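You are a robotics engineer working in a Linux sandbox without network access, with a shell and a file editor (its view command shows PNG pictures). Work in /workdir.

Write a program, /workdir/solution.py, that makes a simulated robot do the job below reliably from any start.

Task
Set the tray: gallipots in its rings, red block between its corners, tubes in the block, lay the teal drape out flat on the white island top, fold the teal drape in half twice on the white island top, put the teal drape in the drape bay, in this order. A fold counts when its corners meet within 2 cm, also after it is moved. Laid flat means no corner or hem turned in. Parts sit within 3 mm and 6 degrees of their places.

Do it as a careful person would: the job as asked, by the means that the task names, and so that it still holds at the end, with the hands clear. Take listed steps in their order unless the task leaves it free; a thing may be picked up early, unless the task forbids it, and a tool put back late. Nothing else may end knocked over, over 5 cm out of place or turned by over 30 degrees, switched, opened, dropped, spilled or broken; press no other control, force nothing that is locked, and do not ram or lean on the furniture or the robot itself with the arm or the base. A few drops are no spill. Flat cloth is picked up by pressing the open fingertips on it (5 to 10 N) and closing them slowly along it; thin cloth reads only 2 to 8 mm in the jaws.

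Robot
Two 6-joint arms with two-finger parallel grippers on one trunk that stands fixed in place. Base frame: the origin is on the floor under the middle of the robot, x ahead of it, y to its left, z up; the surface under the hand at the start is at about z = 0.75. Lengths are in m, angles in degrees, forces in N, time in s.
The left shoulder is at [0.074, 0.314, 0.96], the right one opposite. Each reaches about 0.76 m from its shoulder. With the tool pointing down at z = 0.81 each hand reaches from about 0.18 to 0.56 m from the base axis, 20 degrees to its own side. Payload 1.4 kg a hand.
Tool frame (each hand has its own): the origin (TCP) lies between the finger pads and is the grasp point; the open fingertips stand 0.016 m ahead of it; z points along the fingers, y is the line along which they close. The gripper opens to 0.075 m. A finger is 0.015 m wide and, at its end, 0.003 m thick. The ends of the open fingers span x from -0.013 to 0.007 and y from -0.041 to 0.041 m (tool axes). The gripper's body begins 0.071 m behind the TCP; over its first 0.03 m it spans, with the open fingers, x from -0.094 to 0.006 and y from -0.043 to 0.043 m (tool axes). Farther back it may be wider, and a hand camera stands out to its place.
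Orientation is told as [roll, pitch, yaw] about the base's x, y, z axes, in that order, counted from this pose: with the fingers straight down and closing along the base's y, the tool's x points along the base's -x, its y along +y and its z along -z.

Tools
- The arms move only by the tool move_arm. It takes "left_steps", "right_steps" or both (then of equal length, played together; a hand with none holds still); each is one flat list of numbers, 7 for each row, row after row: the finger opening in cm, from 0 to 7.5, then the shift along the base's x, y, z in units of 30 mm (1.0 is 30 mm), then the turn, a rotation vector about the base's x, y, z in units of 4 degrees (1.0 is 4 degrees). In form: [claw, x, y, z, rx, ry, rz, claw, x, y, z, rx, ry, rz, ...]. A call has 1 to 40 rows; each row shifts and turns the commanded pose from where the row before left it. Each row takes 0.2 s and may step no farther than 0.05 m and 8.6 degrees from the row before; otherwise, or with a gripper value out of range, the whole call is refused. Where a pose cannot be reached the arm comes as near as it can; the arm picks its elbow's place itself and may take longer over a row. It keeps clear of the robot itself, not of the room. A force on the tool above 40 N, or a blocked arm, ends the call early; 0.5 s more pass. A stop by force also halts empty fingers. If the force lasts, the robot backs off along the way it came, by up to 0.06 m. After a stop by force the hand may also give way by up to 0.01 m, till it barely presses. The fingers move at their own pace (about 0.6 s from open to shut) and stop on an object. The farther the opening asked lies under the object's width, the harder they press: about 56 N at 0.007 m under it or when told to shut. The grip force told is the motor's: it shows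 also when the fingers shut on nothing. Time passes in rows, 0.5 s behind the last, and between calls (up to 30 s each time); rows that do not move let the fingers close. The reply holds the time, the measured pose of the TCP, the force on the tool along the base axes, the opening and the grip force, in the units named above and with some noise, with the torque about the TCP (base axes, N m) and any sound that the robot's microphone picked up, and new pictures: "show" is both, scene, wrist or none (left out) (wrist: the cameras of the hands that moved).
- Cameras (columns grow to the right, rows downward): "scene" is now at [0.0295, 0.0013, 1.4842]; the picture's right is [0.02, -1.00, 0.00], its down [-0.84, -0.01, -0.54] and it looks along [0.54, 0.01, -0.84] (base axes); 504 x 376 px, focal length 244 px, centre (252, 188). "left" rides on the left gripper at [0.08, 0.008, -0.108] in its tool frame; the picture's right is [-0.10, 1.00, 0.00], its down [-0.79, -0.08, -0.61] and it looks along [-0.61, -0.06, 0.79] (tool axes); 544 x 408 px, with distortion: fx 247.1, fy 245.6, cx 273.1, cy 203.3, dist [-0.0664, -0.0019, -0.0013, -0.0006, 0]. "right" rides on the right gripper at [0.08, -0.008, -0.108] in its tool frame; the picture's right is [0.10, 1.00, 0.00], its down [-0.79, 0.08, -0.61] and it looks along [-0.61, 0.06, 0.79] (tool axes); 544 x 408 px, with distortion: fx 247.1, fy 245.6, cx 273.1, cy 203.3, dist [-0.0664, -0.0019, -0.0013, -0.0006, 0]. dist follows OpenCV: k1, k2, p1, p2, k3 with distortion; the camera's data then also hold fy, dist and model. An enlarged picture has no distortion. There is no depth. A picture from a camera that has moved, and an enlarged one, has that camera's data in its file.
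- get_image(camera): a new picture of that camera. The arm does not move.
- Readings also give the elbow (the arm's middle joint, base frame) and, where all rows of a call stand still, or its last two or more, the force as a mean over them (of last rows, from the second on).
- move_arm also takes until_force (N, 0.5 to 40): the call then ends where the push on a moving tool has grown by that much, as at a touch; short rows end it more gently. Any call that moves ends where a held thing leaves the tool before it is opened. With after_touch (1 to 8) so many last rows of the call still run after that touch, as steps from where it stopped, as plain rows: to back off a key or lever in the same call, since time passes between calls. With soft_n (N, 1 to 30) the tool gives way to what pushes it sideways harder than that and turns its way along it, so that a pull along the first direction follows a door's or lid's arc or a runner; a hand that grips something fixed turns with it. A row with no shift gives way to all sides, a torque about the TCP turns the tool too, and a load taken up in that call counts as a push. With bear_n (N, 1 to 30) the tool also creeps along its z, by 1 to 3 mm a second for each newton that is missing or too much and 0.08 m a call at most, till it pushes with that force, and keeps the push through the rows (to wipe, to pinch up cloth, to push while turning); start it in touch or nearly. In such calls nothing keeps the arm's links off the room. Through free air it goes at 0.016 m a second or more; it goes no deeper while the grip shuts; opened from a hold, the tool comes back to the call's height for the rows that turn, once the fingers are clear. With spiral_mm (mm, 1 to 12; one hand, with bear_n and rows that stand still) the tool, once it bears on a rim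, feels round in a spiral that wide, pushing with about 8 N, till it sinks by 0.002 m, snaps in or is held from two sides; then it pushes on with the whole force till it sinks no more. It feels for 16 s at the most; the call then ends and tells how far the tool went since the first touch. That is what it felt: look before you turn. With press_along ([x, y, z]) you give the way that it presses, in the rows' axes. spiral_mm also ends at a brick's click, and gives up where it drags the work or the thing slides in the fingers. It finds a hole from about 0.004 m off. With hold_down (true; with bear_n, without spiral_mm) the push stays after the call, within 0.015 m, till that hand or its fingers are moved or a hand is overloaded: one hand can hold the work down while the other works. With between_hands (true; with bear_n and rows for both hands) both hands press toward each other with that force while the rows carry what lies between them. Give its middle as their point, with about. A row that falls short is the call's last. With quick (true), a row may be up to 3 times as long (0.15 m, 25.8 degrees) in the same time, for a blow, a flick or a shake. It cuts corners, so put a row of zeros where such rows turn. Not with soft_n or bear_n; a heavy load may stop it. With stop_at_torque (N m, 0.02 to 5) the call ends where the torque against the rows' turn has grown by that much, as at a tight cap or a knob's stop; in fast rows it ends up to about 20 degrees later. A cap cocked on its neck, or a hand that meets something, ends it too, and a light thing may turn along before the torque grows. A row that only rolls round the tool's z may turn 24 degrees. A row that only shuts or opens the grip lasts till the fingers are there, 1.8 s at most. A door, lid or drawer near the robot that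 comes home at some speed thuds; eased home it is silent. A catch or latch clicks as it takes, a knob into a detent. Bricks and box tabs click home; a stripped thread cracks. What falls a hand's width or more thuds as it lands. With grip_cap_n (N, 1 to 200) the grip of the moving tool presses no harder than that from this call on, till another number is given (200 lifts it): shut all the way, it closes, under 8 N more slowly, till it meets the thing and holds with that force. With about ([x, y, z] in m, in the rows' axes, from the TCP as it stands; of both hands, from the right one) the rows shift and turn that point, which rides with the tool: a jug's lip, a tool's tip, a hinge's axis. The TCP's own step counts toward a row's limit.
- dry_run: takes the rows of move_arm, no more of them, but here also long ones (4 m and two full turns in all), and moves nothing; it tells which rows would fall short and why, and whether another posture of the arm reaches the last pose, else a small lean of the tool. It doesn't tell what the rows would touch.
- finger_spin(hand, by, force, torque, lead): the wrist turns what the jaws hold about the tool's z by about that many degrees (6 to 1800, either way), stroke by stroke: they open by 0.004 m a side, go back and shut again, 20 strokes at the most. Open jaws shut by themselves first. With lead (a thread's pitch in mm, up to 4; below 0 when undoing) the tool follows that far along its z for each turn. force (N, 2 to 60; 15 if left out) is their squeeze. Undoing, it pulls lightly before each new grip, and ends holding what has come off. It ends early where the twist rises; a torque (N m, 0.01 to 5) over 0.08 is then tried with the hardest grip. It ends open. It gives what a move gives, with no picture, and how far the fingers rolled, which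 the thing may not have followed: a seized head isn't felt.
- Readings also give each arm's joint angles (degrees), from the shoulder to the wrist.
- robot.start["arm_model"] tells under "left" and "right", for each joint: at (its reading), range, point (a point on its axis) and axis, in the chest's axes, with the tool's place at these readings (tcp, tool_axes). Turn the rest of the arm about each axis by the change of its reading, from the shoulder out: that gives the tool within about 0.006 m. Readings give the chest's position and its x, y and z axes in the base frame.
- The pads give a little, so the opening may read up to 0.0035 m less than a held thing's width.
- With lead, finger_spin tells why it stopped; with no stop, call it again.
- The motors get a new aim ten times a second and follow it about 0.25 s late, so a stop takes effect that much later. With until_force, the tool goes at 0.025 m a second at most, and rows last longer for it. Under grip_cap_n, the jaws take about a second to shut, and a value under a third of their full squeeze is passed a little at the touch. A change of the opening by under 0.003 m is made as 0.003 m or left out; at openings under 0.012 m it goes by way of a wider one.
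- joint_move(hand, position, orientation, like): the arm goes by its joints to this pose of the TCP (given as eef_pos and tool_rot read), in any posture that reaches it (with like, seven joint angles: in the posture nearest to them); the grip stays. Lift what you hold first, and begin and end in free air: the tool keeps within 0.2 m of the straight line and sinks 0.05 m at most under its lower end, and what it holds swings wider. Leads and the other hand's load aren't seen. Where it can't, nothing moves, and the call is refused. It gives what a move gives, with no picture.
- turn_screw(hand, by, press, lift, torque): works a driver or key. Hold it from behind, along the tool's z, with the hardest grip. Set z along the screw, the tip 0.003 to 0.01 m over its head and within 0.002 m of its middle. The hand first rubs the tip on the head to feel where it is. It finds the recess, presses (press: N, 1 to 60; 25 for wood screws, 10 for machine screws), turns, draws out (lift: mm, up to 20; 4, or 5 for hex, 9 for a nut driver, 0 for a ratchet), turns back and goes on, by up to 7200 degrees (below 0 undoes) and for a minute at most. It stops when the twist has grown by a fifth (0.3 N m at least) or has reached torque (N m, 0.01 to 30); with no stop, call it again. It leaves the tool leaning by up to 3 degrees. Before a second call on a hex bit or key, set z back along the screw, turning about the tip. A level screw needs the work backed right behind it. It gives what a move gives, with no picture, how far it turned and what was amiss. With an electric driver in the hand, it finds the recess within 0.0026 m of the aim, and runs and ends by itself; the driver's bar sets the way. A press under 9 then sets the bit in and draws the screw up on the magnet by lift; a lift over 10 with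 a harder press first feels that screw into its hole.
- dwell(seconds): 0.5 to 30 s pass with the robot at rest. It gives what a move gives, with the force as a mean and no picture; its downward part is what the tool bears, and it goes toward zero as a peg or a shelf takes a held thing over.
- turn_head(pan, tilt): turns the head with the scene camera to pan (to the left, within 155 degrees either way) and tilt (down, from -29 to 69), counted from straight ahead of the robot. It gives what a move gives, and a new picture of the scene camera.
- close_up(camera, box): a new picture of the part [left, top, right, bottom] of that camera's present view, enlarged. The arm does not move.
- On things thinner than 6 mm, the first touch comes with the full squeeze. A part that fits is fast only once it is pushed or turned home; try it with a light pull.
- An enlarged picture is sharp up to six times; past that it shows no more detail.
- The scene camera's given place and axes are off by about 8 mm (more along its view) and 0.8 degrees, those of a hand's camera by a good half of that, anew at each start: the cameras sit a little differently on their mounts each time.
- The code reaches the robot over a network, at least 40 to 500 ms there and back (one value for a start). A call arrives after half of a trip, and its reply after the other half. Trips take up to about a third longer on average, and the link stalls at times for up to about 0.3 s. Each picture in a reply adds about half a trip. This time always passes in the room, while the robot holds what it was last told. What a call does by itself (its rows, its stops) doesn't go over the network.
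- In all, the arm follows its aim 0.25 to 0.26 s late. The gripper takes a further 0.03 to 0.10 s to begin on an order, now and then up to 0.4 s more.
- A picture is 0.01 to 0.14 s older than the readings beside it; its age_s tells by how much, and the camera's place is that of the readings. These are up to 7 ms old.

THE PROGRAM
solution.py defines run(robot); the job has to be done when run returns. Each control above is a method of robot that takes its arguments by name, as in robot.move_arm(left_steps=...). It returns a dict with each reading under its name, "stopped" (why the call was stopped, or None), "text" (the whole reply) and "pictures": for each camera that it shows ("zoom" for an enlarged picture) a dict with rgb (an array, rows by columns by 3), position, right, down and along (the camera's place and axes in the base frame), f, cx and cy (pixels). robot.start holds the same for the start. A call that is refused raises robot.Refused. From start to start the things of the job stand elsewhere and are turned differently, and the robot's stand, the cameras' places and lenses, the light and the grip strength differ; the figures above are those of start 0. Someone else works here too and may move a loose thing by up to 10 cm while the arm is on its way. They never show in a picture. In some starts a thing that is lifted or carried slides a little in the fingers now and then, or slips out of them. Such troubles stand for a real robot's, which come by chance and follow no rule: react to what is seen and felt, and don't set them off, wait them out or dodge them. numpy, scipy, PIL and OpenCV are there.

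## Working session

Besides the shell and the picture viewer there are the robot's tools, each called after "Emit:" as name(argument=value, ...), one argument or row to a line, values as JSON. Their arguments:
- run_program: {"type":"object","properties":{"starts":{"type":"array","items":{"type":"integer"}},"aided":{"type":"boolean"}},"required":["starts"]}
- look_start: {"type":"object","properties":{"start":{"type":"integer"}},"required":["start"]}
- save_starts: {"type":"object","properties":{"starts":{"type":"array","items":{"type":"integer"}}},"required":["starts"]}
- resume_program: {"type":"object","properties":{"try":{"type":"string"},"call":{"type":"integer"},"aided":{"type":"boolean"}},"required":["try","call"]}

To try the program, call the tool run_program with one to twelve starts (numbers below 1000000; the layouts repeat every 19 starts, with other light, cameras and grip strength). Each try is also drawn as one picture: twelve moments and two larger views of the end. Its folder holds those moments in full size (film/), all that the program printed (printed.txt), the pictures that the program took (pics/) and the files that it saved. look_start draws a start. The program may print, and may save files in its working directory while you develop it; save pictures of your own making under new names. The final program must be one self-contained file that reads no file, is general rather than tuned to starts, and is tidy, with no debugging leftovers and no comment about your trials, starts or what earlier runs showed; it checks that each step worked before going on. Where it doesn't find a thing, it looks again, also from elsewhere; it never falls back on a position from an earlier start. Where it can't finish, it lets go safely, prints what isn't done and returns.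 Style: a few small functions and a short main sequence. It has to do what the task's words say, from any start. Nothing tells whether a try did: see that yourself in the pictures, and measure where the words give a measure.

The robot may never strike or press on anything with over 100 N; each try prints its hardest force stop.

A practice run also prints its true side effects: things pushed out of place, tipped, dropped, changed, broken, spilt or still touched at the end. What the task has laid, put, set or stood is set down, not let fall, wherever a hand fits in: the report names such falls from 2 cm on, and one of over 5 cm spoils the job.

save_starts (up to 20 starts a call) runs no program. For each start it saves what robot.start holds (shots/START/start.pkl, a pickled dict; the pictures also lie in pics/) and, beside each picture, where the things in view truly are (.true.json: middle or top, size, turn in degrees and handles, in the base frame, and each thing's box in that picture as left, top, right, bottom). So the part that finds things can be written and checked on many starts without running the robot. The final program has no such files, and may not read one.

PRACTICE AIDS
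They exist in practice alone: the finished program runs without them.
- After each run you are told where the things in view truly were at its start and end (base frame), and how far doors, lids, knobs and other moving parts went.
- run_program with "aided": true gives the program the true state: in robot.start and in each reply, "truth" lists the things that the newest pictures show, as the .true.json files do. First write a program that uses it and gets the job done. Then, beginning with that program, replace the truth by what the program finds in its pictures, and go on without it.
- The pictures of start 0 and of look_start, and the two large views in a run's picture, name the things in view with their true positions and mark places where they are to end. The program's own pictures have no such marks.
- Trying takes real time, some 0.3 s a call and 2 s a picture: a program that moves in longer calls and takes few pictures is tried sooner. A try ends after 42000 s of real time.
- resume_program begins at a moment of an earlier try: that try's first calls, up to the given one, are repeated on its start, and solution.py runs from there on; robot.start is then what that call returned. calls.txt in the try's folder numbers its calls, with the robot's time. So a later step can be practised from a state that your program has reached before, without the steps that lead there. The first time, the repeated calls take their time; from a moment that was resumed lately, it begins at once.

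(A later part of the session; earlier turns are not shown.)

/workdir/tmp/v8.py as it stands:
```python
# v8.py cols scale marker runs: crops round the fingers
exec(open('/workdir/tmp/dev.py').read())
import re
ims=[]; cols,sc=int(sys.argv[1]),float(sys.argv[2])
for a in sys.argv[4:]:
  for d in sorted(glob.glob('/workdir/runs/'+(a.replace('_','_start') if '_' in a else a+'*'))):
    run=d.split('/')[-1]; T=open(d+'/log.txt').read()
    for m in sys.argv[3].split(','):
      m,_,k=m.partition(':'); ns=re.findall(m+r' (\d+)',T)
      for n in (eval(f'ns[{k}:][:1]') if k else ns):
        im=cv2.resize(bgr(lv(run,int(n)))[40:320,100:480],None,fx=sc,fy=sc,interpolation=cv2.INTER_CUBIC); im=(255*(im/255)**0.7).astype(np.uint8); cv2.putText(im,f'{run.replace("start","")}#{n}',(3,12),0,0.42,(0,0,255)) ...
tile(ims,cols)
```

```bash
cd /workdir && cat dev/p1_base.py
```

```text
"""Sets the transfer tray, then spreads the teal drape, folds it twice and lays it in its bay."""
import cv2
import numpy as np
from scipy.optimize import least_squares
from scipy.spatial.transform import Rotation

TOP = 0.75                     # height of the island top
FLOOR = TOP + 0.004            # height of the tray's floor
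UP = np.array([0.0, 0.0, 1.0])
FINGERS_DOWN = np.diag([-1.0, 1.0, -1.0])
OPEN = 0.075


class Failed(Exception):
    """A step did not work, and trying again has not helped."""


class Slipped(Failed):
    """A thing has left its place or the fingers; the step can begin again."""


# ---------------------------------------------------------------- geometry

def turn(vector):
    return cv2.Rodrigues(np.asarray(vector, float))[0]


def turn_between(a, b):
    return Rotation.from_matrix(b[:3, :3] @ a[:3, :3].T).as_rotvec()


def frame(origin, axes=np.eye(3)):
    pose = np.eye(4)
    pose[:3, :3], pose[:3, 3] = axes, origin
    return pose


def shifted(pose, shift, spin=(0, 0, 0)):
    """The pose moved, and turned about its own origin, in base axes."""
    return frame(pose[:3, 3] + shift, turn(spin) @ pose[:3, :3])


def gap(a, b):
    return np.r_[b[:3, 3] - a[:3, 3], turn_between(a, b)]


def placed(pose, points):
    return np.asarray(points, float) @ pose[:3, :3].T + pose[:3, 3]


def level(xy, z):
    return np.array([xy[0], xy[1], z])


def unit(vector):
    return vector / np.linalg.norm(vector, axis=-1, keepdims=True)


def heading(vector):
    return np.degrees(np.arctan2(vector[1], vector[0]))


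def toward(yaw):
    return np.array([np.cos(np.radians(yaw)), np.sin(np.radians(yaw)), 0.0])


def wrapped(angle, period=360):
    return (angle + period / 2) % period - period / 2


def hand_pose(point, yaw, lean=0.0):
    """Tool pose with a level closing line, the fingers leaning towards yaw."""
    return frame(point, turn(UP * np.radians(yaw)) @ turn([0, -np.radians(lean), 0]) @ FINGERS_DOWN)


class View:
    """A picture with its camera: `told` is the camera's pose as read, `pose` the corrected one."""

    def __init__(self, picture, correct, cast):
        axes = np.stack([picture["right"], picture["down"], picture["along"]], axis=1)
        self.told = frame(picture["position"], Rotation.from_matrix(axes).as_matrix())
        self.correct = correct
        self.refresh()
        self.lens = np.array([[picture["f"], 0, picture["cx"] - 0.5],
                              [0, picture.get("fy", picture["f"]), picture["cy"] - 0.5], [0, 0, 1]])
        self.dist = np.array(picture.get("dist", np.zeros(5)), float)
        self.rgb = (picture["rgb"] / cast).astype(np.float32)
        self.size = np.array(self.rgb.shape[1::-1])

    def refresh(self):
        self.pose = self.correct(self.told)

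    @property
    def origin(self):
        return self.pose[:3, 3]

    def project(self, points):
        local = placed(np.linalg.inv(self.pose), points)
        flat = local[..., :2] / np.maximum(local[..., 2:], 1e-3)
        x, y = np.moveaxis(np.clip(flat, -1.6, 1.6), -1, 0)
        k1, k2, p1, p2, k3 = self.dist
        r2 = x * x + y * y
        k = 1 + r2 * (k1 + r2 * (k2 + r2 * k3))
        bent = [x * k + 2 * p1 * x * y + p2 * (r2 + 2 * x * x), y * k + 2 * p2 * x * y + p1 * (r2 + 2 * y * y)]
        return np.stack(bent, axis=-1) * self.lens.diagonal()[:2] + self.lens[:2, 2]

    def local_rays(self, pixels):
        pixels = np.asarray(pixels, float).reshape(-1, 1, 2)
        if not len(pixels):
            return np.zeros((0, 3))
        flat = cv2.undistortPointsIter(pixels, self.lens, self.dist, None, None, (3, 20, 1e-6))[:, 0]
        return np.c_[flat, np.ones(len(flat))]

    def rays(self, pixels):
        return self.local_rays(pixels) @ self.pose[:3, :3].T

    def on_level(self, pixels, z):
        return meet_level(self.origin, self.rays(pixels), z)

    def shows(self, pixels, margin=3):
        return np.all((pixels > margin) & (pixels < self.size - 1 - margin), axis=-1)

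    def sample(self, image, points):
        return sample(image, self.project(points))


def meet_level(origin, rays, z):
    return origin + rays * ((z - origin[2]) / np.minimum(rays[:, 2], -1e-6))[:, None]


def sample(image, pixels):
    """Image values at fractional pixels, which come as rows by columns by 2."""
    pixels = pixels.astype(np.float32)
    return cv2.remap(image, pixels[..., 0], pixels[..., 1], cv2.INTER_LINEAR, borderMode=cv2.BORDER_REPLICATE)


def colour_cast(rgb):
    """A camera's colour cast, judged from the lighter ones of the pixels that are nearly grey."""
    some = rgb[::4, ::4].reshape(-1, 3).astype(float)
    some = some[(some.max(1) < 250) & (some.min(1) > 0.55 * some.max(1)) & (some.min(1) > 50)]
    if len(some) < 200:
        return np.ones(3)
    some = some[some[:, 0] >= np.median(some[:, 0])]
    return np.median(some / some.mean(1, keepdims=True), axis=0)


# ---------------------------------------------------------------- arms

JOINTS = [0, 1, 3, 4, 5, 6]                                    # the third reading is no joint
FRICTION = np.radians([0.2, 0.55, 0.45, 0.45, 0.4, 0.35])      # how far a moving joint trails its aim
STIFFNESS = np.array([80.0, 80, 80, 20, 10, 10])               # N m / rad
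SAG = 0.00015                                                  # m / N by which the arm bends unread
ELBOW_BENT = np.radians(27)
STAND = np.array([0.176, 0.44, 0.858])                          # the arms keep out of this box round the robot
HAND_BALLS = np.array([[0.08, 0, -0.108, 0.026], [0.03, 0, -0.14, 0.015],          # camera and its rod
                       [-0.044, 0.018, -0.112, 0.046], [-0.044, -0.018, -0.112, 0.046],
                       [-0.01, 0.042, -0.09, 0.018], [-0.01, -0.042, -0.09, 0.018], [-0.03, 0, -0.06, 0.035],
                       [-0.08, 0.03, -0.066, 0.018], [-0.08, 0, -0.066, 0.018], [-0.08, -0.03, -0.066, 0.018]])
LINK_RADII = (0.06, 0.045, 0.04, 0.04)
NO_BALLS = np.zeros((0, 4))


class Arm:
    """Kinematics of one arm, with the errors of its joint readings and of its camera's mount."""

    def __init__(self, side, start):
        model, chest = start["arm_model"][side], np.array(start["chest position"])
        self.side = side
        self.zero = np.radians(model["at"])[JOINTS]
        self.limits = np.radians(model["range"])[JOINTS] + np.radians([4, -4])
        self.limits[2, 0] = ELBOW_BENT
        self.points = np.array(model["point"])[JOINTS] + chest
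        self.axes = unit(np.array(model["axis"])[JOINTS])
        self.tool = frame(model["tcp"] + chest, Rotation.from_matrix(np.transpose(model["tool_axes"])).as_matrix())
        self.offsets, self.mount = np.zeros(6), np.zeros(6)
        self.lead = np.array([-FRICTION, FRICTION])   # aim minus angle, turning down and up
        self.way = np.zeros(6)
        self.obstacles = NO_BALLS
        self.read(start)
        self.aim, self.opening = self.angles, OPEN

    def read(self, reply):
        axes = Rotation.from_euler("xyz", reply[self.side + "_tool_rot"], degrees=True).as_matrix()
        told = frame(reply[self.side + "_eef_pos"], axes @ FINGERS_DOWN)
        self.angles = np.radians(reply[self.side + "_joint angles"])[JOINTS]
        pose, jacobian = self.forward(self.angles)
        weight = np.array([1, 1, 1, 0.1, 0.1, 0.1])
        self.angles = self.angles + damped_solve(jacobian * weight[:, None], gap(pose, told) * weight, 0.05)
        self.told = told
        self.width = reply[self.side + "_width"]
        self.force = np.array(reply[self.side + "_contact_force"])

    def chain(self, angles):
        """The joints' points and axes, and the tool's pose, at these joint angles."""
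        chain, points, axes = np.eye(4), [], []
        for point, axis, angle in zip(self.points, self.axes, angles - self.zero):
            points.append(placed(chain, point))
            axes.append(chain[:3, :3] @ axis)
            spin = turn(axis * angle)
            chain = chain @ frame(point - spin @ point, spin)
        return np.array(points), np.array(axes), chain @ self.tool

    def forward(self, angles):
        """Tool pose and Jacobian at these joint angles."""
        points, axes, pose = self.chain(angles)
        return pose, np.vstack([np.cross(axes, pose[:3, 3] - points).T, axes.T])

    def hull(self, angles):
        """Balls, as x, y, z and radius, that cover the hand and then the arm."""
        points, _, pose = self.chain(angles)
        links = [np.c_[np.linspace(a, b, 7), np.full(7, radius)]
                 for a, b, radius in zip(points[1:], points[2:], LINK_RADII)]
        return np.vstack([np.c_[placed(pose, HAND_BALLS[:, :3]), HAND_BALLS[:, 3]], *links])

    def solve(self, pose, angles=None):
        """Joint readings that put the tool at this true pose, and whether they reach it."""
        if angles is None:
            swing = np.radians(self.bearing(pose[:3, 3])) * self.axes[0, 2]
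            angles = np.r_[swing, np.radians([25, 95, 50, 90, 0])]
        weight, miss = np.array([1, 1, 1, 0.2, 0.2, 0.2]), 0
        for _ in range(30):
            now, jacobian = self.forward(angles + self.offsets)
            error = gap(now, pose) * weight
            if np.linalg.norm(error) < 5e-5 or abs(miss - np.linalg.norm(error)) < 0.01 * miss:
                break
            miss = np.linalg.norm(error)
            step = damped_solve(jacobian * weight[:, None], error, 0.01)
            angles = np.clip(angles + step * min(1, 0.4 / np.abs(step).max()), *self.limits.T)
        return angles, np.linalg.norm(error) < 1e-3

    def strain(self, pose, other=NO_BALLS, force=0):
        """How awkward a pose is: infinite where it is out of reach or the hand has no room."""
        angles, found = self.solve(pose)
        if not found or np.any(np.abs(angles[:, None] - self.limits) < 0.05) or self.room(angles, force) < 0:
            return np.inf
        crowding = max(0, 0.045 - ball_gap(self.hull(angles + self.offsets), other))
        return max(0, 50 - np.degrees(angles[2])) + 3000 * crowding

    def reaches(self, *poses):
        return all(self.strain(pose) < np.inf for pose in poses)

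    def room(self, angles, force=0):
        """The hand's distance from the robot's stand, from the island and from what stands on it."""
        aim = angles + self.yielding(angles, -UP * force) if force else angles
        told, true = self.hull(aim)[:len(HAND_BALLS)], self.hull(angles + self.offsets)
        stand = (np.abs(told[:, :3]) - told[:, 3:] - STAND).max(1).min()
        return min(stand, (true[:, 2] - true[:, 3]).min() - TOP - 0.006, ball_gap(true, self.obstacles))

    def yielding(self, angles, push):
        """How far the joints' aims have to lie beyond their angles for the tool to push so."""
        return self.forward(angles)[1][:3].T @ push / STIFFNESS

    def bearing(self, point):
        return heading(point - self.points[0])

    def true_tool(self, angles, told, offsets):
        return self.forward(angles + offsets)[0] @ np.linalg.inv(self.forward(angles)[0]) @ told

    @property
    def pose(self):
        return self.true_tool(self.angles, self.told, self.offsets)

    @property
    def point(self):
        return self.pose[:3, 3]

    def correct_by(self, shift):
        """Takes it that the tool truly lies shifted by so much from where it was thought to be."""
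        self.offsets = self.offsets + damped_solve(self.forward(self.angles)[1], np.r_[shift, 0, 0, 0], 0.02)

    def camera_correction(self):
        """A function from the camera's told pose to its true one, for the present posture."""
        angles, told = self.angles, self.told

        def correct(camera, errors=None):
            errors = np.r_[self.offsets, self.mount] if errors is None else errors
            on_tool = shifted(np.linalg.inv(told) @ camera, errors[6:9], errors[9:])
            return self.true_tool(angles, told, errors[:6]) @ on_tool
        return correct

    def aims(self, poses, push):
        """Joint aims that follow the poses, leading friction and pushing with the given force."""
        angles, aims = self.angles, []
        for pose in poses:
            before, angles = angles, self.solve(pose, angles)[0]
            if np.linalg.norm(self.forward(angles + self.offsets)[0][:3, 3] - pose[:3, 3]) > 0.01:
                raise Failed(f"a place is out of the {self.side} arm's reach")
            self.way = np.clip(self.way + (angles - before) / np.radians(0.06), -1, 1)
            lead = (self.lead[0] * (1 - self.way) + self.lead[1] * (1 + self.way)) / 2
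            aims.append(angles + lead + self.yielding(angles, push))
        self.goal = angles
        return aims

    def learn_lead(self):
        self.aim = self.angles + np.clip(self.aim - self.angles, -0.035, 0.035)
        short = np.clip(self.goal - self.angles, -0.01, 0.01) * 0.6
        self.lead += np.outer([1, 0], short * (self.way < -0.5)) + np.outer([0, 1], short * (self.way > 0.5))
        self.lead = np.clip(self.lead, np.array([-3 * FRICTION, -FRICTION]), np.array([FRICTION, 3 * FRICTION]))

    def row(self, aim, opening):
        step = gap(self.forward(self.aim)[0], self.forward(aim)[0])
        self.aim = aim
        return [opening * 100, *(step[:3] / 0.03), *(np.degrees(step[3:]) / 4)]


def ball_gap(some, others):
    gaps = np.linalg.norm(some[:, None, :3] - others[:, :3], axis=2) - some[:, 3:] - others[:, 3]
    return gaps.min(initial=1.0)


def damped_solve(matrix, wanted, damping):
    return matrix.T @ np.linalg.solve(matrix @ matrix.T + damping ** 2 * np.eye(len(wanted)), wanted)


def steps_needed(a, b, shift, degrees):
    step = gap(a, b)
    return max(1, int(np.ceil(max(np.linalg.norm(step[:3]) / shift, np.degrees(np.linalg.norm(step[3:])) / degrees))))


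class Rig:
    """The robot: moves its arms along true poses and takes pictures with corrected cameras."""

    def __init__(self, robot):
        self.robot = robot
        self.left, self.right = self.arms = [Arm(side, robot.start) for side in ("left", "right")]
        self.head_errors = np.zeros(6)
        self.casts = {camera: colour_cast(picture["rgb"]) for camera, picture in robot.start["pictures"].items()}
        self.scene = self.view(robot.start["pictures"]["scene"])
        self.eyes = {arm: (self.view(robot.start["pictures"][arm.side], arm), arm.pose) for arm in self.arms}

    def other(self, arm):
        return self.right if arm is self.left else self.left

    def hull_beside(self, arm):
        other = self.other(arm)
        return other.hull(other.angles + other.offsets)

    def view(self, picture, arm=None):
        if arm:
            return View(picture, arm.camera_correction(), self.casts[arm.side])
        return View(picture, self.correct_head, self.casts["scene"])

    def correct_head(self, camera, errors=None):
        errors = self.head_errors if errors is None else errors
        return camera @ frame(errors[:3], turn(errors[3:]))

    def call(self, tool, **arguments):
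        reply = getattr(self.robot, tool)(**arguments)
        for arm in self.arms:
            if arm.side + "_eef_pos" in reply:
                arm.read(reply)
        return reply

    def look(self, arm=None):
        """A whole picture from this arm's camera, or from the head's."""
        camera = arm.side if arm else "scene"
        view = self.view(self.call("get_image", camera=camera)["pictures"][camera], arm)
        if not arm:
            self.scene = view
        return view

    def zoom(self, points, arm=None):
        """A picture from this arm's camera, or from the head's, enlarged to hold these points."""
        whole = self.scene
        if arm:
            whole, hand = self.eyes[arm]
            points = placed(hand @ np.linalg.inv(arm.pose), points)
        pixels, size = whole.project(points), whole.size
        half = size / 2 * np.clip((np.ptp(pixels, axis=0) / size).max(), 1 / 6, 1)
        middle = np.clip((pixels.min(0) + pixels.max(0)) / 2, half, size - half)
        box = [int(round(edge)) for edge in (*(middle - half), *(middle + half))]
        return self.view(self.call("close_up", camera=arm.side if arm else "scene", box=box)["pictures"]["zoom"], arm)

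    def play(self, aims, openings=None, **options):
        """Sends the arms through joint aims; returns why they were stopped, or None."""
        if self.clearance(aims) < 0.008:
            raise Failed("the arms would get in each other's way")
        rows, longest = {arm: [] for arm in aims}, (0.14, 24) if options.get("quick") else (0.047, 8)
        for index in range(len(next(iter(aims.values())))):
            ends = {arm: (arm.aim, aims[arm][index]) for arm in aims}
            parts = max(steps_needed(arm.forward(a)[0], arm.forward(b)[0], *longest) for arm, (a, b) in ends.items())
            for arm, (a, b) in ends.items():
                opening = openings[arm][index] if openings else arm.opening
                rows[arm] += [arm.row(a + (b - a) * (part + 1) / parts, opening) for part in range(parts)]
                arm.opening = opening
        for first in range(0, len(next(iter(rows.values()))), 40):
            steps = {arm.side + "_steps": np.ravel(rows[arm][first:first + 40]).tolist() for arm in aims}
            reply = self.call("move_arm", **steps, **options)
            halted = [arm for arm in aims if reply["stopped"] or f"{arm.side} hand out of reach" in reply["text"]]
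            for arm in halted:
                arm.aim, arm.way = arm.angles, np.zeros(6)
            if halted:
                return reply["stopped"] or "out of reach"
        return None

    def clearance(self, aims):
        """How near the arms come to each other on their way through these joint aims."""
        count = len(next(iter(aims.values())))
        hulls = [[arm.hull(angles + arm.offsets) for angles in aims.get(arm, [arm.angles] * count)] for arm in self.arms]
        return min(map(ball_gap, *hulls))

    def move(self, paths, speed=0.18, push=(0, 0, 0), learn=True, **options):
        """Takes each arm in straight lines through its poses, all in step."""
        last, poses = {arm: arm.pose for arm in paths}, {arm: [] for arm in paths}
        for index in range(len(next(iter(paths.values())))):
            count = max(steps_needed(last[arm], paths[arm][index], speed * 0.2, 7.5) for arm in paths)
            for arm in paths:
                step = gap(last[arm], paths[arm][index])
                poses[arm] += [shifted(last[arm], step[:3] * part, step[3:] * part)
                               for part in np.arange(1, count + 1) / count]
                last[arm] = paths[arm][index]
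        stopped = self.play({arm: arm.aims(poses[arm], np.array(push)) for arm in paths}, **options)
        if learn and not stopped and not np.any(push):
            for arm in paths:
                arm.learn_lead()
        return stopped

    def travel(self, goals, **options):
        """Swings each arm through the free air to its pose, round its own base and evenly in height."""
        if not all(arm.solve(pose)[1] for arm, pose in goals.items()):
            raise Failed("a place is out of reach")
        ends = {arm: (arm.angles, arm.solve(pose)[0]) for arm, pose in goals.items()}
        count = max(max(steps_needed(arm.pose, goals[arm], 0.033, 5.5), int(np.abs(b - a).max() / 0.11))
                    for arm, (a, b) in ends.items())
        paths = {arm: [arm.forward(angles + arm.offsets)[0] for angles in np.linspace(a, b, count + 1)[1:]]
                 for arm, (a, b) in ends.items()}
        for arm, path in paths.items():
            for pose, z in zip(path, np.linspace(arm.point[2], path[-1][2, 3], count + 1)[1:]):
                pose[2, 3] = z
        return self.move(paths, speed=0.23, **options)

    def settle(self, poses, within=0.001, tries=4):
        """Repeats a move until friction leaves the tools no farther off than that."""
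        for _ in range(tries):
            off = {arm: [pose] for arm, pose in poses.items() if np.linalg.norm(pose[:3, 3] - arm.point) > within}
            if not off or self.move(off):
                break

    def press(self, arm, pose, force):
        """Presses on a surface that is expected at this pose; returns how much lower it was felt."""
        self.move({arm: [shifted(pose, UP * 0.012)]}, speed=0.1)
        stages = [(0.009, 0), (0.006, 0), (0.003, 0), (0, 0), (0, 1 / 3), (0, 2 / 3), (0, 1)]
        self.play({arm: [arm.aims([shifted(pose, UP * z)], -UP * force * part)[0] for z, part in stages]})
        lower = pose[2, 3] - arm.point[2] - force * SAG
        arm.correct_by(UP * lower)
        return lower

    def feel_top(self, arm, pose, force):
        """Presses till the surface is felt where it is expected."""
        for _ in range(3):
            if abs(self.press(arm, pose, force)) < 0.004:
                return

    def grip(self, arms, opening, steps=1, **options):
        openings = {arm: np.linspace(arm.opening, opening, steps + 1)[1:] for arm in arms}
        return self.play({arm: [arm.aim] * steps for arm in arms}, openings, **options)
```

```bash
cd /workdir && sed -n 272,310p dev/p5_drape.py && cat dev/p6_main.py && cat f.sh b.sh r.sh
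```

```text
def lift_fingers(rig, holds):
    carry(rig, {hold: hold.tip + np.outer([0.012, 0.045], UP) for hold in holds}, speed=0.08)


def slide_cloth(rig, arm, point, shift):
    """Presses the fingertips on the cloth and slides it along."""
    hold = touch_cloth(rig, arm, point, 5)
    end, way = hold.tip + shift, unit(shift)
    for lead in (0, 1, 1):
        short = (end - hold.tip) @ way
        if short > 0.002:
            carry(rig, {hold: [end + way * short * lead]}, speed=0.04, push=5 * (0.5 * way - UP))
    lift_fingers(rig, [hold])


# ---------------------------------------------------------------- spreading, folding and stowing the drape

def within_reach(rig):
    """The ends of the drape's near hem, after they have been pushed clear of the robot."""
    for _ in range(3):
        left, right = near_hem(survey_drape(rig))
        across = unit(left - right)
        ends = [(rig.left, left, -across), (rig.right, right, across)]
        close = [(arm, end, along) for arm, end, along in ends if end[0] < 0.258]
        for arm, end, along in close:
            slide_cloth(rig, arm, end + np.cross(across, UP) * 0.05 + along * 0.05, toward(0) * (0.28 - end[0]))
            rest(rig, [arm])
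        if not close:
            return left, right
    raise Failed("the drape's hem lies too near the robot")


def spread(rig, tray):
    """Lifts the drape by its near hem till it hangs free, swings it out and lays it down towards the robot."""
    left, right = within_reach(rig)
    across = unit(left - right)
    inward = np.cross(across, UP)


# ---------------------------------------------------------------- the job

def set_down(rig):
    holding = [arm for arm in rig.arms if arm.opening == 0 and arm.width > EMPTY]
    if holding:
        rig.move({arm: [shifted(arm.pose, UP * min(0, TOP + 0.028 - arm.point[2]))] for arm in holding}, 0.06, until_force=15)
        rig.grip(holding, min(OPEN, holding[0].width + 0.04), 2)


def clear_hands(rig):
    """Sets down whatever the hands hold, and takes them clear."""
    for step in (lambda: set_down(rig), lambda: withdraw(rig, rig.right), lambda: withdraw(rig, rig.left)):
        try:
            step()
        except (Failed, rig.robot.Refused):
            for arm in rig.arms:
                arm.aim = arm.angles


JOB = [("set the tray", set_tray), ("lay the drape out flat", lay_flat), ("fold the drape in half", fold_once),
       ("turn it for the second fold", turn_strip), ("fold it in half again", fold_again), ("put the drape in its bay", stow)]


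def attempt(rig, tray, step):
    """Takes a step, and begins it anew with clear hands if something gets away."""
    for _ in range(2):
        try:
            return step(rig, tray)
        except Slipped:
            log('NOTE key RETRY', sys.exc_info()[1])
            clear_hands(rig)
    return step(rig, tray)


def run(robot):
    rig, to_do = Rig(robot), list(JOB)
    try:
        tray = get_bearings(rig)
        while to_do:
            attempt(rig, tray, to_do[0][1])
            log(stage(rig, tray, to_do[0][1].__name__))
            del to_do[0]
    except (Failed, robot.Refused) as trouble:
        log(failed())
        clear_hands(rig)
        print(f"Stopped because {trouble}. Not done: {', '.join(name for name, _ in to_do)}.")
#!/bin/bash
# final build: parts without the development hooks
cd /workdir; python3 - <<'PY'
import re,glob
s=''.join(open(f).read() for f in sorted(glob.glob('dev/p[0-9]_*.py')))
s=re.sub(r'^ *log\(.*\n','',s,flags=re.M)
s=re.sub(r"\bV\('\w+', ((?:[^()]|\([^()]*\))*)\)",r'\1',s)
s=re.sub(r'\n{4,}','\n\n\n',s)
open('solution.py','w').write(s)
PY
python3 -m py_compile solution.py && python3 tmp/undef.py solution.py x; wc solution.py
#!/bin/bash
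# development build: parts + debug hooks + experiment
cd /workdir; cat dev/p[0-9]_*.py dev/dbg.py "$@" > solution.py; python3 -m py_compile solution.py && python3 tmp/undef.py solution.py && date
#!/bin/bash
# resume build: r.sh 065_2:fold1,065_0:46 files...
cd /workdir; python3 - "$1" <<'PY'
import sys,base64,pickle,re,glob,numpy as np
L=[]
for item in sys.argv[1].split(','):
    r,d=item.split(':'); r=r.replace('_','_start')
    if d.isdigit():
        v=pickle.load(open(f'runs/{r}/view_{int(d):03d}.pkl','rb')); casts={}
        for f in sorted(glob.glob(f'runs/{r}/view_*.pkl')):
            w=pickle.load(open(f,'rb')); casts[w['side'] or 'scene']=w['cast']
            if len(casts)==3: break
        o=v['state'][0]['obstacles']; x=o[72,:3]-o[0,:3]; x/=np.linalg.norm(x); T=np.eye(4); T[:3,:3]=np.c_[x,np.cross([0,0,1],x),[0,0,1]]; T[:3,3]=o[0,:3]-T[:3,:3]@[-0.057,0.13,0.010]
        st=dict(arms=v['state'],head=v['head'],casts=casts,n=int(d),tray=T)
    else: st=pickle.load(open(f'runs/{r}/{d}.pkl','rb'))
    st['name']=d; st['run']=r
    m=re.search(rf"^{st['n']} ([0-9.]+)",open(f'runs/{r}/calls.txt').read(),re.M); st['time']=float(m.group(1)) if m else 0
    L.append(base64.b64encode(pickle.dumps(st))); print(r,d,'call',st['n'],st['time'])
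open('tmp/state.py','w').write(f'STATE={L!r}\n')
PY
shift; ./b.sh tmp/state.py "$@"
```

```bash
cd /workdir && for s in 82 115 116; do echo == $s; grep -n -A8 "trace in" runs/127_start$s/log.txt | cut -c1-260 | head -24; done; python3 tmp/v8.py 4 1.15 PEEKE:0 127
```

```text
== 82
177:NOTE trace in [178, 31, 26] (48, 54)
178-#132 move_arm t=261.8 | r n=11 at [ 0.431  -0.156   0.7933] err [-1.5 -2.7 -2.7][-0.5  0.7  0.3 -0.7 -0.4 -0.2] F[-1.7  0.1  2.3] w=0.0748 g=0.0 
179-#133 move_arm t=263.6 | r n=6 at [ 0.4577 -0.1479  0.7893] err [-17.9   6.9  -7.6][ 0.   0.1  1.6  0.8 -3.7 -0. ] F[-8.6 -0.3  3.4] w=0.0745 g=0.1 
180-#134 get_image t=None {'camera': 'right'} taken
181-PEEKE 134
182-NOTE key missed
183-#135 move_arm t=266.6 | r n=11 at [ 0.4102 -0.1456  0.8589] err [-1.6  0.1 -0.3][ 0.  -0.2  0.2  0.2 -0.1 -0. ] F[-0.2 -0.8 -3.3] w=0.0748 g=0.0 
184-#136 move_arm t=273.5 | r n=31 at [ 0.1719 -0.527   0.9387] err [ 1.9  3.1 -1.4][1.  0.4 0.  0.4 0.5 0.4] F[-1.6  3.7 -1.2] w=0.0748 g=0.0 
185-#137 move_arm t=274.4 | l n=1 at [ 0.4637 -0.1041  0.8122] err [-0.2  0.7 -0.6][ 0.  -0.1  0.2  0.1  0.3 -0.2] F[-8.3  4.1  0.8] w=0.0025 g=51.3 
--
194:NOTE trace in [170, 37, 26] (48, 54)
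195-#144 move_arm t=289.3 cpu=1.0 | r n=11 at [ 0.4419 -0.1574  0.8002] err [ 3.1 -1.8  4.1][-0.3 -0.4 -0.  -0.4  0.1 -0.1] F[-2.3  0.   1.7] w=0.0745 g=0.1 
196-#145 move_arm t=291.1 | r n=6 at [ 0.486  -0.1567  0.7961] err [ 0.1  0.5 -0.9][ 0.   0.6  0.  -1.2 -0.1  0.6] F[-2.1  0.6  1.7] w=0.0748 g=0.0 
197-#146 get_image t=None {'camera': 'right'} taken
198-PEEKE 146
199-#147 move_arm t=294.6 | r n=13 at [ 0.4636 -0.2688  0.7917] err [0.2 6.4 0.4][ 0.2  0.5 -0.1 -0.9 -1.7  0.3] F[ 1.6  1.9 -1.2] w=0.0745 g=0.1 
200-#148 get_image t=None {'camera': 'right'} taken
201-PEEKC 148
202-#149 move_arm t=297.0 | r n=8 at [ 0.4414 -0.2736  0.7682] err [0.1 0.8 0.2][-0.   0.  -0.  -0.1 -0.3 -0.1] F[ 0.9 -0.9  2.3] w=0.002 g=51.2 
--
251:NOTE trace in [184, 32, 26] (48, 54)
252-#188 move_arm t=374.9 | r n=12 at [ 0.434  -0.1383  0.7963] err [-0.8 -2.7  0.3][-0.5 -0.1  0.4 -0.3 -0.4 -0.4] F[-2.9  0.7  2.9] w=0.075 g=0.1 
253-#189 move_arm t=376.7 | r n=6 at [ 0.4762 -0.135   0.7973] err [-1.7  1.9  0.3][-0.1  0.3  0.1 -0.7 -1.2  0. ] F[-2.3  0.2  2. ] w=0.075 g=0.1 
254-#190 get_image t=None {'camera': 'right'} taken
== 115
180:NOTE trace in [155, 46, 26] (42, 54)
181-#134 move_arm t=293.5 | r n=10 at [ 0.4017 -0.1683  0.7989] err [-2.2  2.6  2.2][ 0.1 -0.2  0.4 -0.6 -0.8 -0.3] F[-3.5  0.5  2.4] w=0.0748 g=0.1 
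182-#135 move_arm t=295.8 | r n=6 at [ 0.432  -0.1599  0.7942] err [-15.1  12.4  -3.6][ 0.6  0.1  1.2  0.1 -3.9 -0.4] F[-6.3 -1.7  4.2] w=0.0744 g=0.2 
183-#136 get_image t=None {'camera': 'right'} taken
184-PEEKE 136
185-NOTE key missed
186-#137 move_arm t=299.4 | r n=11 at [ 0.3868 -0.1577  0.8677] err [ 0.6 -0.3  3.5][ 0.  -0.8  0.1  0.2  0.2  0. ] F[ 2.   0.4 -6. ] w=0.0748 g=0.2 
187-#138 move_arm t=306.4 | r n=30 at [ 0.1698 -0.5297  0.9391] err [-0.2  0.3 -0.9][-0.   0.   0.2 -0.1 -0.1 -0.1] F[-1.3  2.6 -2.2] w=0.0748 g=0.0 
188-#139 move_arm t=307.5 | l n=1 at [ 0.434  -0.1201  0.809 ] err [-0.1  1.6 -3.9][-0.1  0.2  0.4 -0.4  0.1 -0.2] F[-1.6  0.9 -2.4] w=0.0028 g=52.4 
--
197:NOTE trace in [146, 47, 26] (48, 54)
198-#146 move_arm t=324.4 | r n=9 at [ 0.405  -0.1686  0.7968] err [-2.2  2.3  0.8][ 0.   0.   0.2 -0.3 -0.9  0.2] F[-4.8 -0.3  4.6] w=0.0748 g=0.1 
199-#147 move_arm t=326.6 | r n=7 at [ 0.4377 -0.1615  0.792 ] err [-16.6  11.   -5.1][ 0.5  0.2  1.2  0.6 -3.7 -0.4] F[-9.8 -0.9  2.9] w=0.0744 g=0.1 
200-#148 get_image t=None {'camera': 'right'} taken
201-PEEKE 148
202-NOTE key missed
203-#149 move_arm t=330.4 | r n=11 at [ 0.3932 -0.1576  0.8642] err [1.4 1.5 2.3][ 0.1 -0.1 -0.3 -0.  -0.2  0. ] F[ 0.5 -0.1 -4.3] w=0.0748 g=0.0 
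204-#150 move_arm t=337.4 | r n=31 at [ 0.1703 -0.5313  0.9418] err [ 0.3 -1.3  1.8][ 0.1  0.1 -0.6  0.3  0.2  0.1] F[-1.6  1.7 -1.1] w=0.0748 g=0.0 
205-NOTE key RETRY the drape's corner could not be taken between the fingers
--
251:NOTE trace in [173, 38, 32] (42, 54)
252-#191 move_arm t=434.3 | r n=11 at [ 0.4116 -0.1455  0.7965] err [-2.6  2.2 -0.2][ 0.2  0.7  0.4 -1.5 -0.6 -0.4] F[-3.1  0.4  2.5] w=0.0748 g=0.2 
253-#192 move_arm t=436.4 | r n=6 at [ 0.4583 -0.1494  0.8004] err [1.3 1.9 2.7][ 0.1 -0.  -0.1 -0.5 -0.1  0.2] F[-3.   0.7  4.6] w=0.0748 g=0.1 
254-#193 get_image t=None {'camera': 'right'} taken
== 116
182:NOTE trace in [173, 39, 26] (48, 54)
183-#136 move_arm t=300.1 | r n=11 at [ 0.4292 -0.1789  0.7956] err [-2.4  2.2 -0.4][ 0.1  0.4  0.2 -0.6 -0.7 -0.3] F[-3.6  1.   2.9] w=0.0751 g=0.0 
184-#137 move_arm t=302.1 | r n=6 at [ 0.4587 -0.1708  0.7925] err [-16.1  12.8  -4. ][ 0.6  0.   1.2  0.8 -3.8 -0.7] F[-7.9  2.1  3.5] w=0.0748 g=0.1 
185-#138 get_image t=None {'camera': 'right'} taken
186-PEEKE 138
187-NOTE key missed
188-#139 move_arm t=305.6 | r n=11 at [ 0.4136 -0.1669  0.865 ] err [1.  0.4 2.5][ 0.2 -0.4 -0.  -0.   0.3  0.3] F[ 0.1  0.6 -3.1] w=0.0751 g=0.1 
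189-#140 move_arm t=312.7 | r n=31 at [ 0.1701 -0.5283  0.9399] err [0.  1.7 0. ][ 0.2  0.2 -0.1  0.4 -0.1 -0.1] F[-0.1  2.1 -1.5] w=0.0751 g=0.0 
190-#141 move_arm t=313.7 | l n=1 at [ 0.4631 -0.1341  0.8179] err [ 3.7 -0.3  3.4][-0.1 -0.5  0.3 -0.8  0.3  0. ] F[-5.   3.7  0.5] w=0.002 g=60.0 
--
199:NOTE trace in [163, 43, 26] (48, 54)
200-#148 move_arm t=329.6 | r n=10 at [ 0.4359 -0.185   0.7966] err [-2.1 -0.8  0.6][-0.2 -0.3  0.5 -0.  -0.2 -0.3] F[-4.8 -0.4  3.2] w=0.0751 g=0.1 
201-#149 move_arm t=331.8 | r n=7 at [ 0.4717 -0.178   0.7919] err [-13.6   9.   -4.6][ 0.5 -0.3  1.   1.4 -2.4 -0.3] F[-7.2 -1.5  3.8] w=0.0748 g=0.1 
202-#150 get_image t=None {'camera': 'right'} taken
203-PEEKE 150
204-NOTE key missed
205-#151 move_arm t=335.2 | r n=11 at [ 0.4281 -0.1752  0.863 ] err [ 2.2 -0.4  1.2][-0.   0.1 -0.3 -0.2  0.2  0.1] F[ 0.2  0.6 -3.1] w=0.0751 g=0.0 
206-#152 move_arm t=342.2 | r n=31 at [ 0.1711 -0.5286  0.9397] err [ 1.1  1.4 -0.1][ 0.1  0.4 -0.3  0.5 -0.6 -0.3] F[-0.8  1.9 -0.9] w=0.0751 g=0.1 
207-NOTE key RETRY the drape's corner could not be taken between the fingers
--
254:NOTE trace in [180, 36, 26] (48, 54)
255-#194 move_arm t=438.9 cpu=1.0 | r n=12 at [ 0.4217 -0.1887  0.7967] err [ 5.6 -3.6  0.6][-0.8  0.7 -0.8 -0.6 -0.5 -0.1] F[ 0.5 -1.4  3. ] w=0.0751 g=0.0 
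256-#195 move_arm t=440.7 | r n=5 at [ 0.461  -0.185   0.7983] err [ 1.8 -1.5  1.1][-0.3  0.3  0.  -1.1 -0.2  0.1] F[-1.8 -0.2  1.5] w=0.0751 g=0.0 
257-#196 get_image t=None {'camera': 'right'} taken
```

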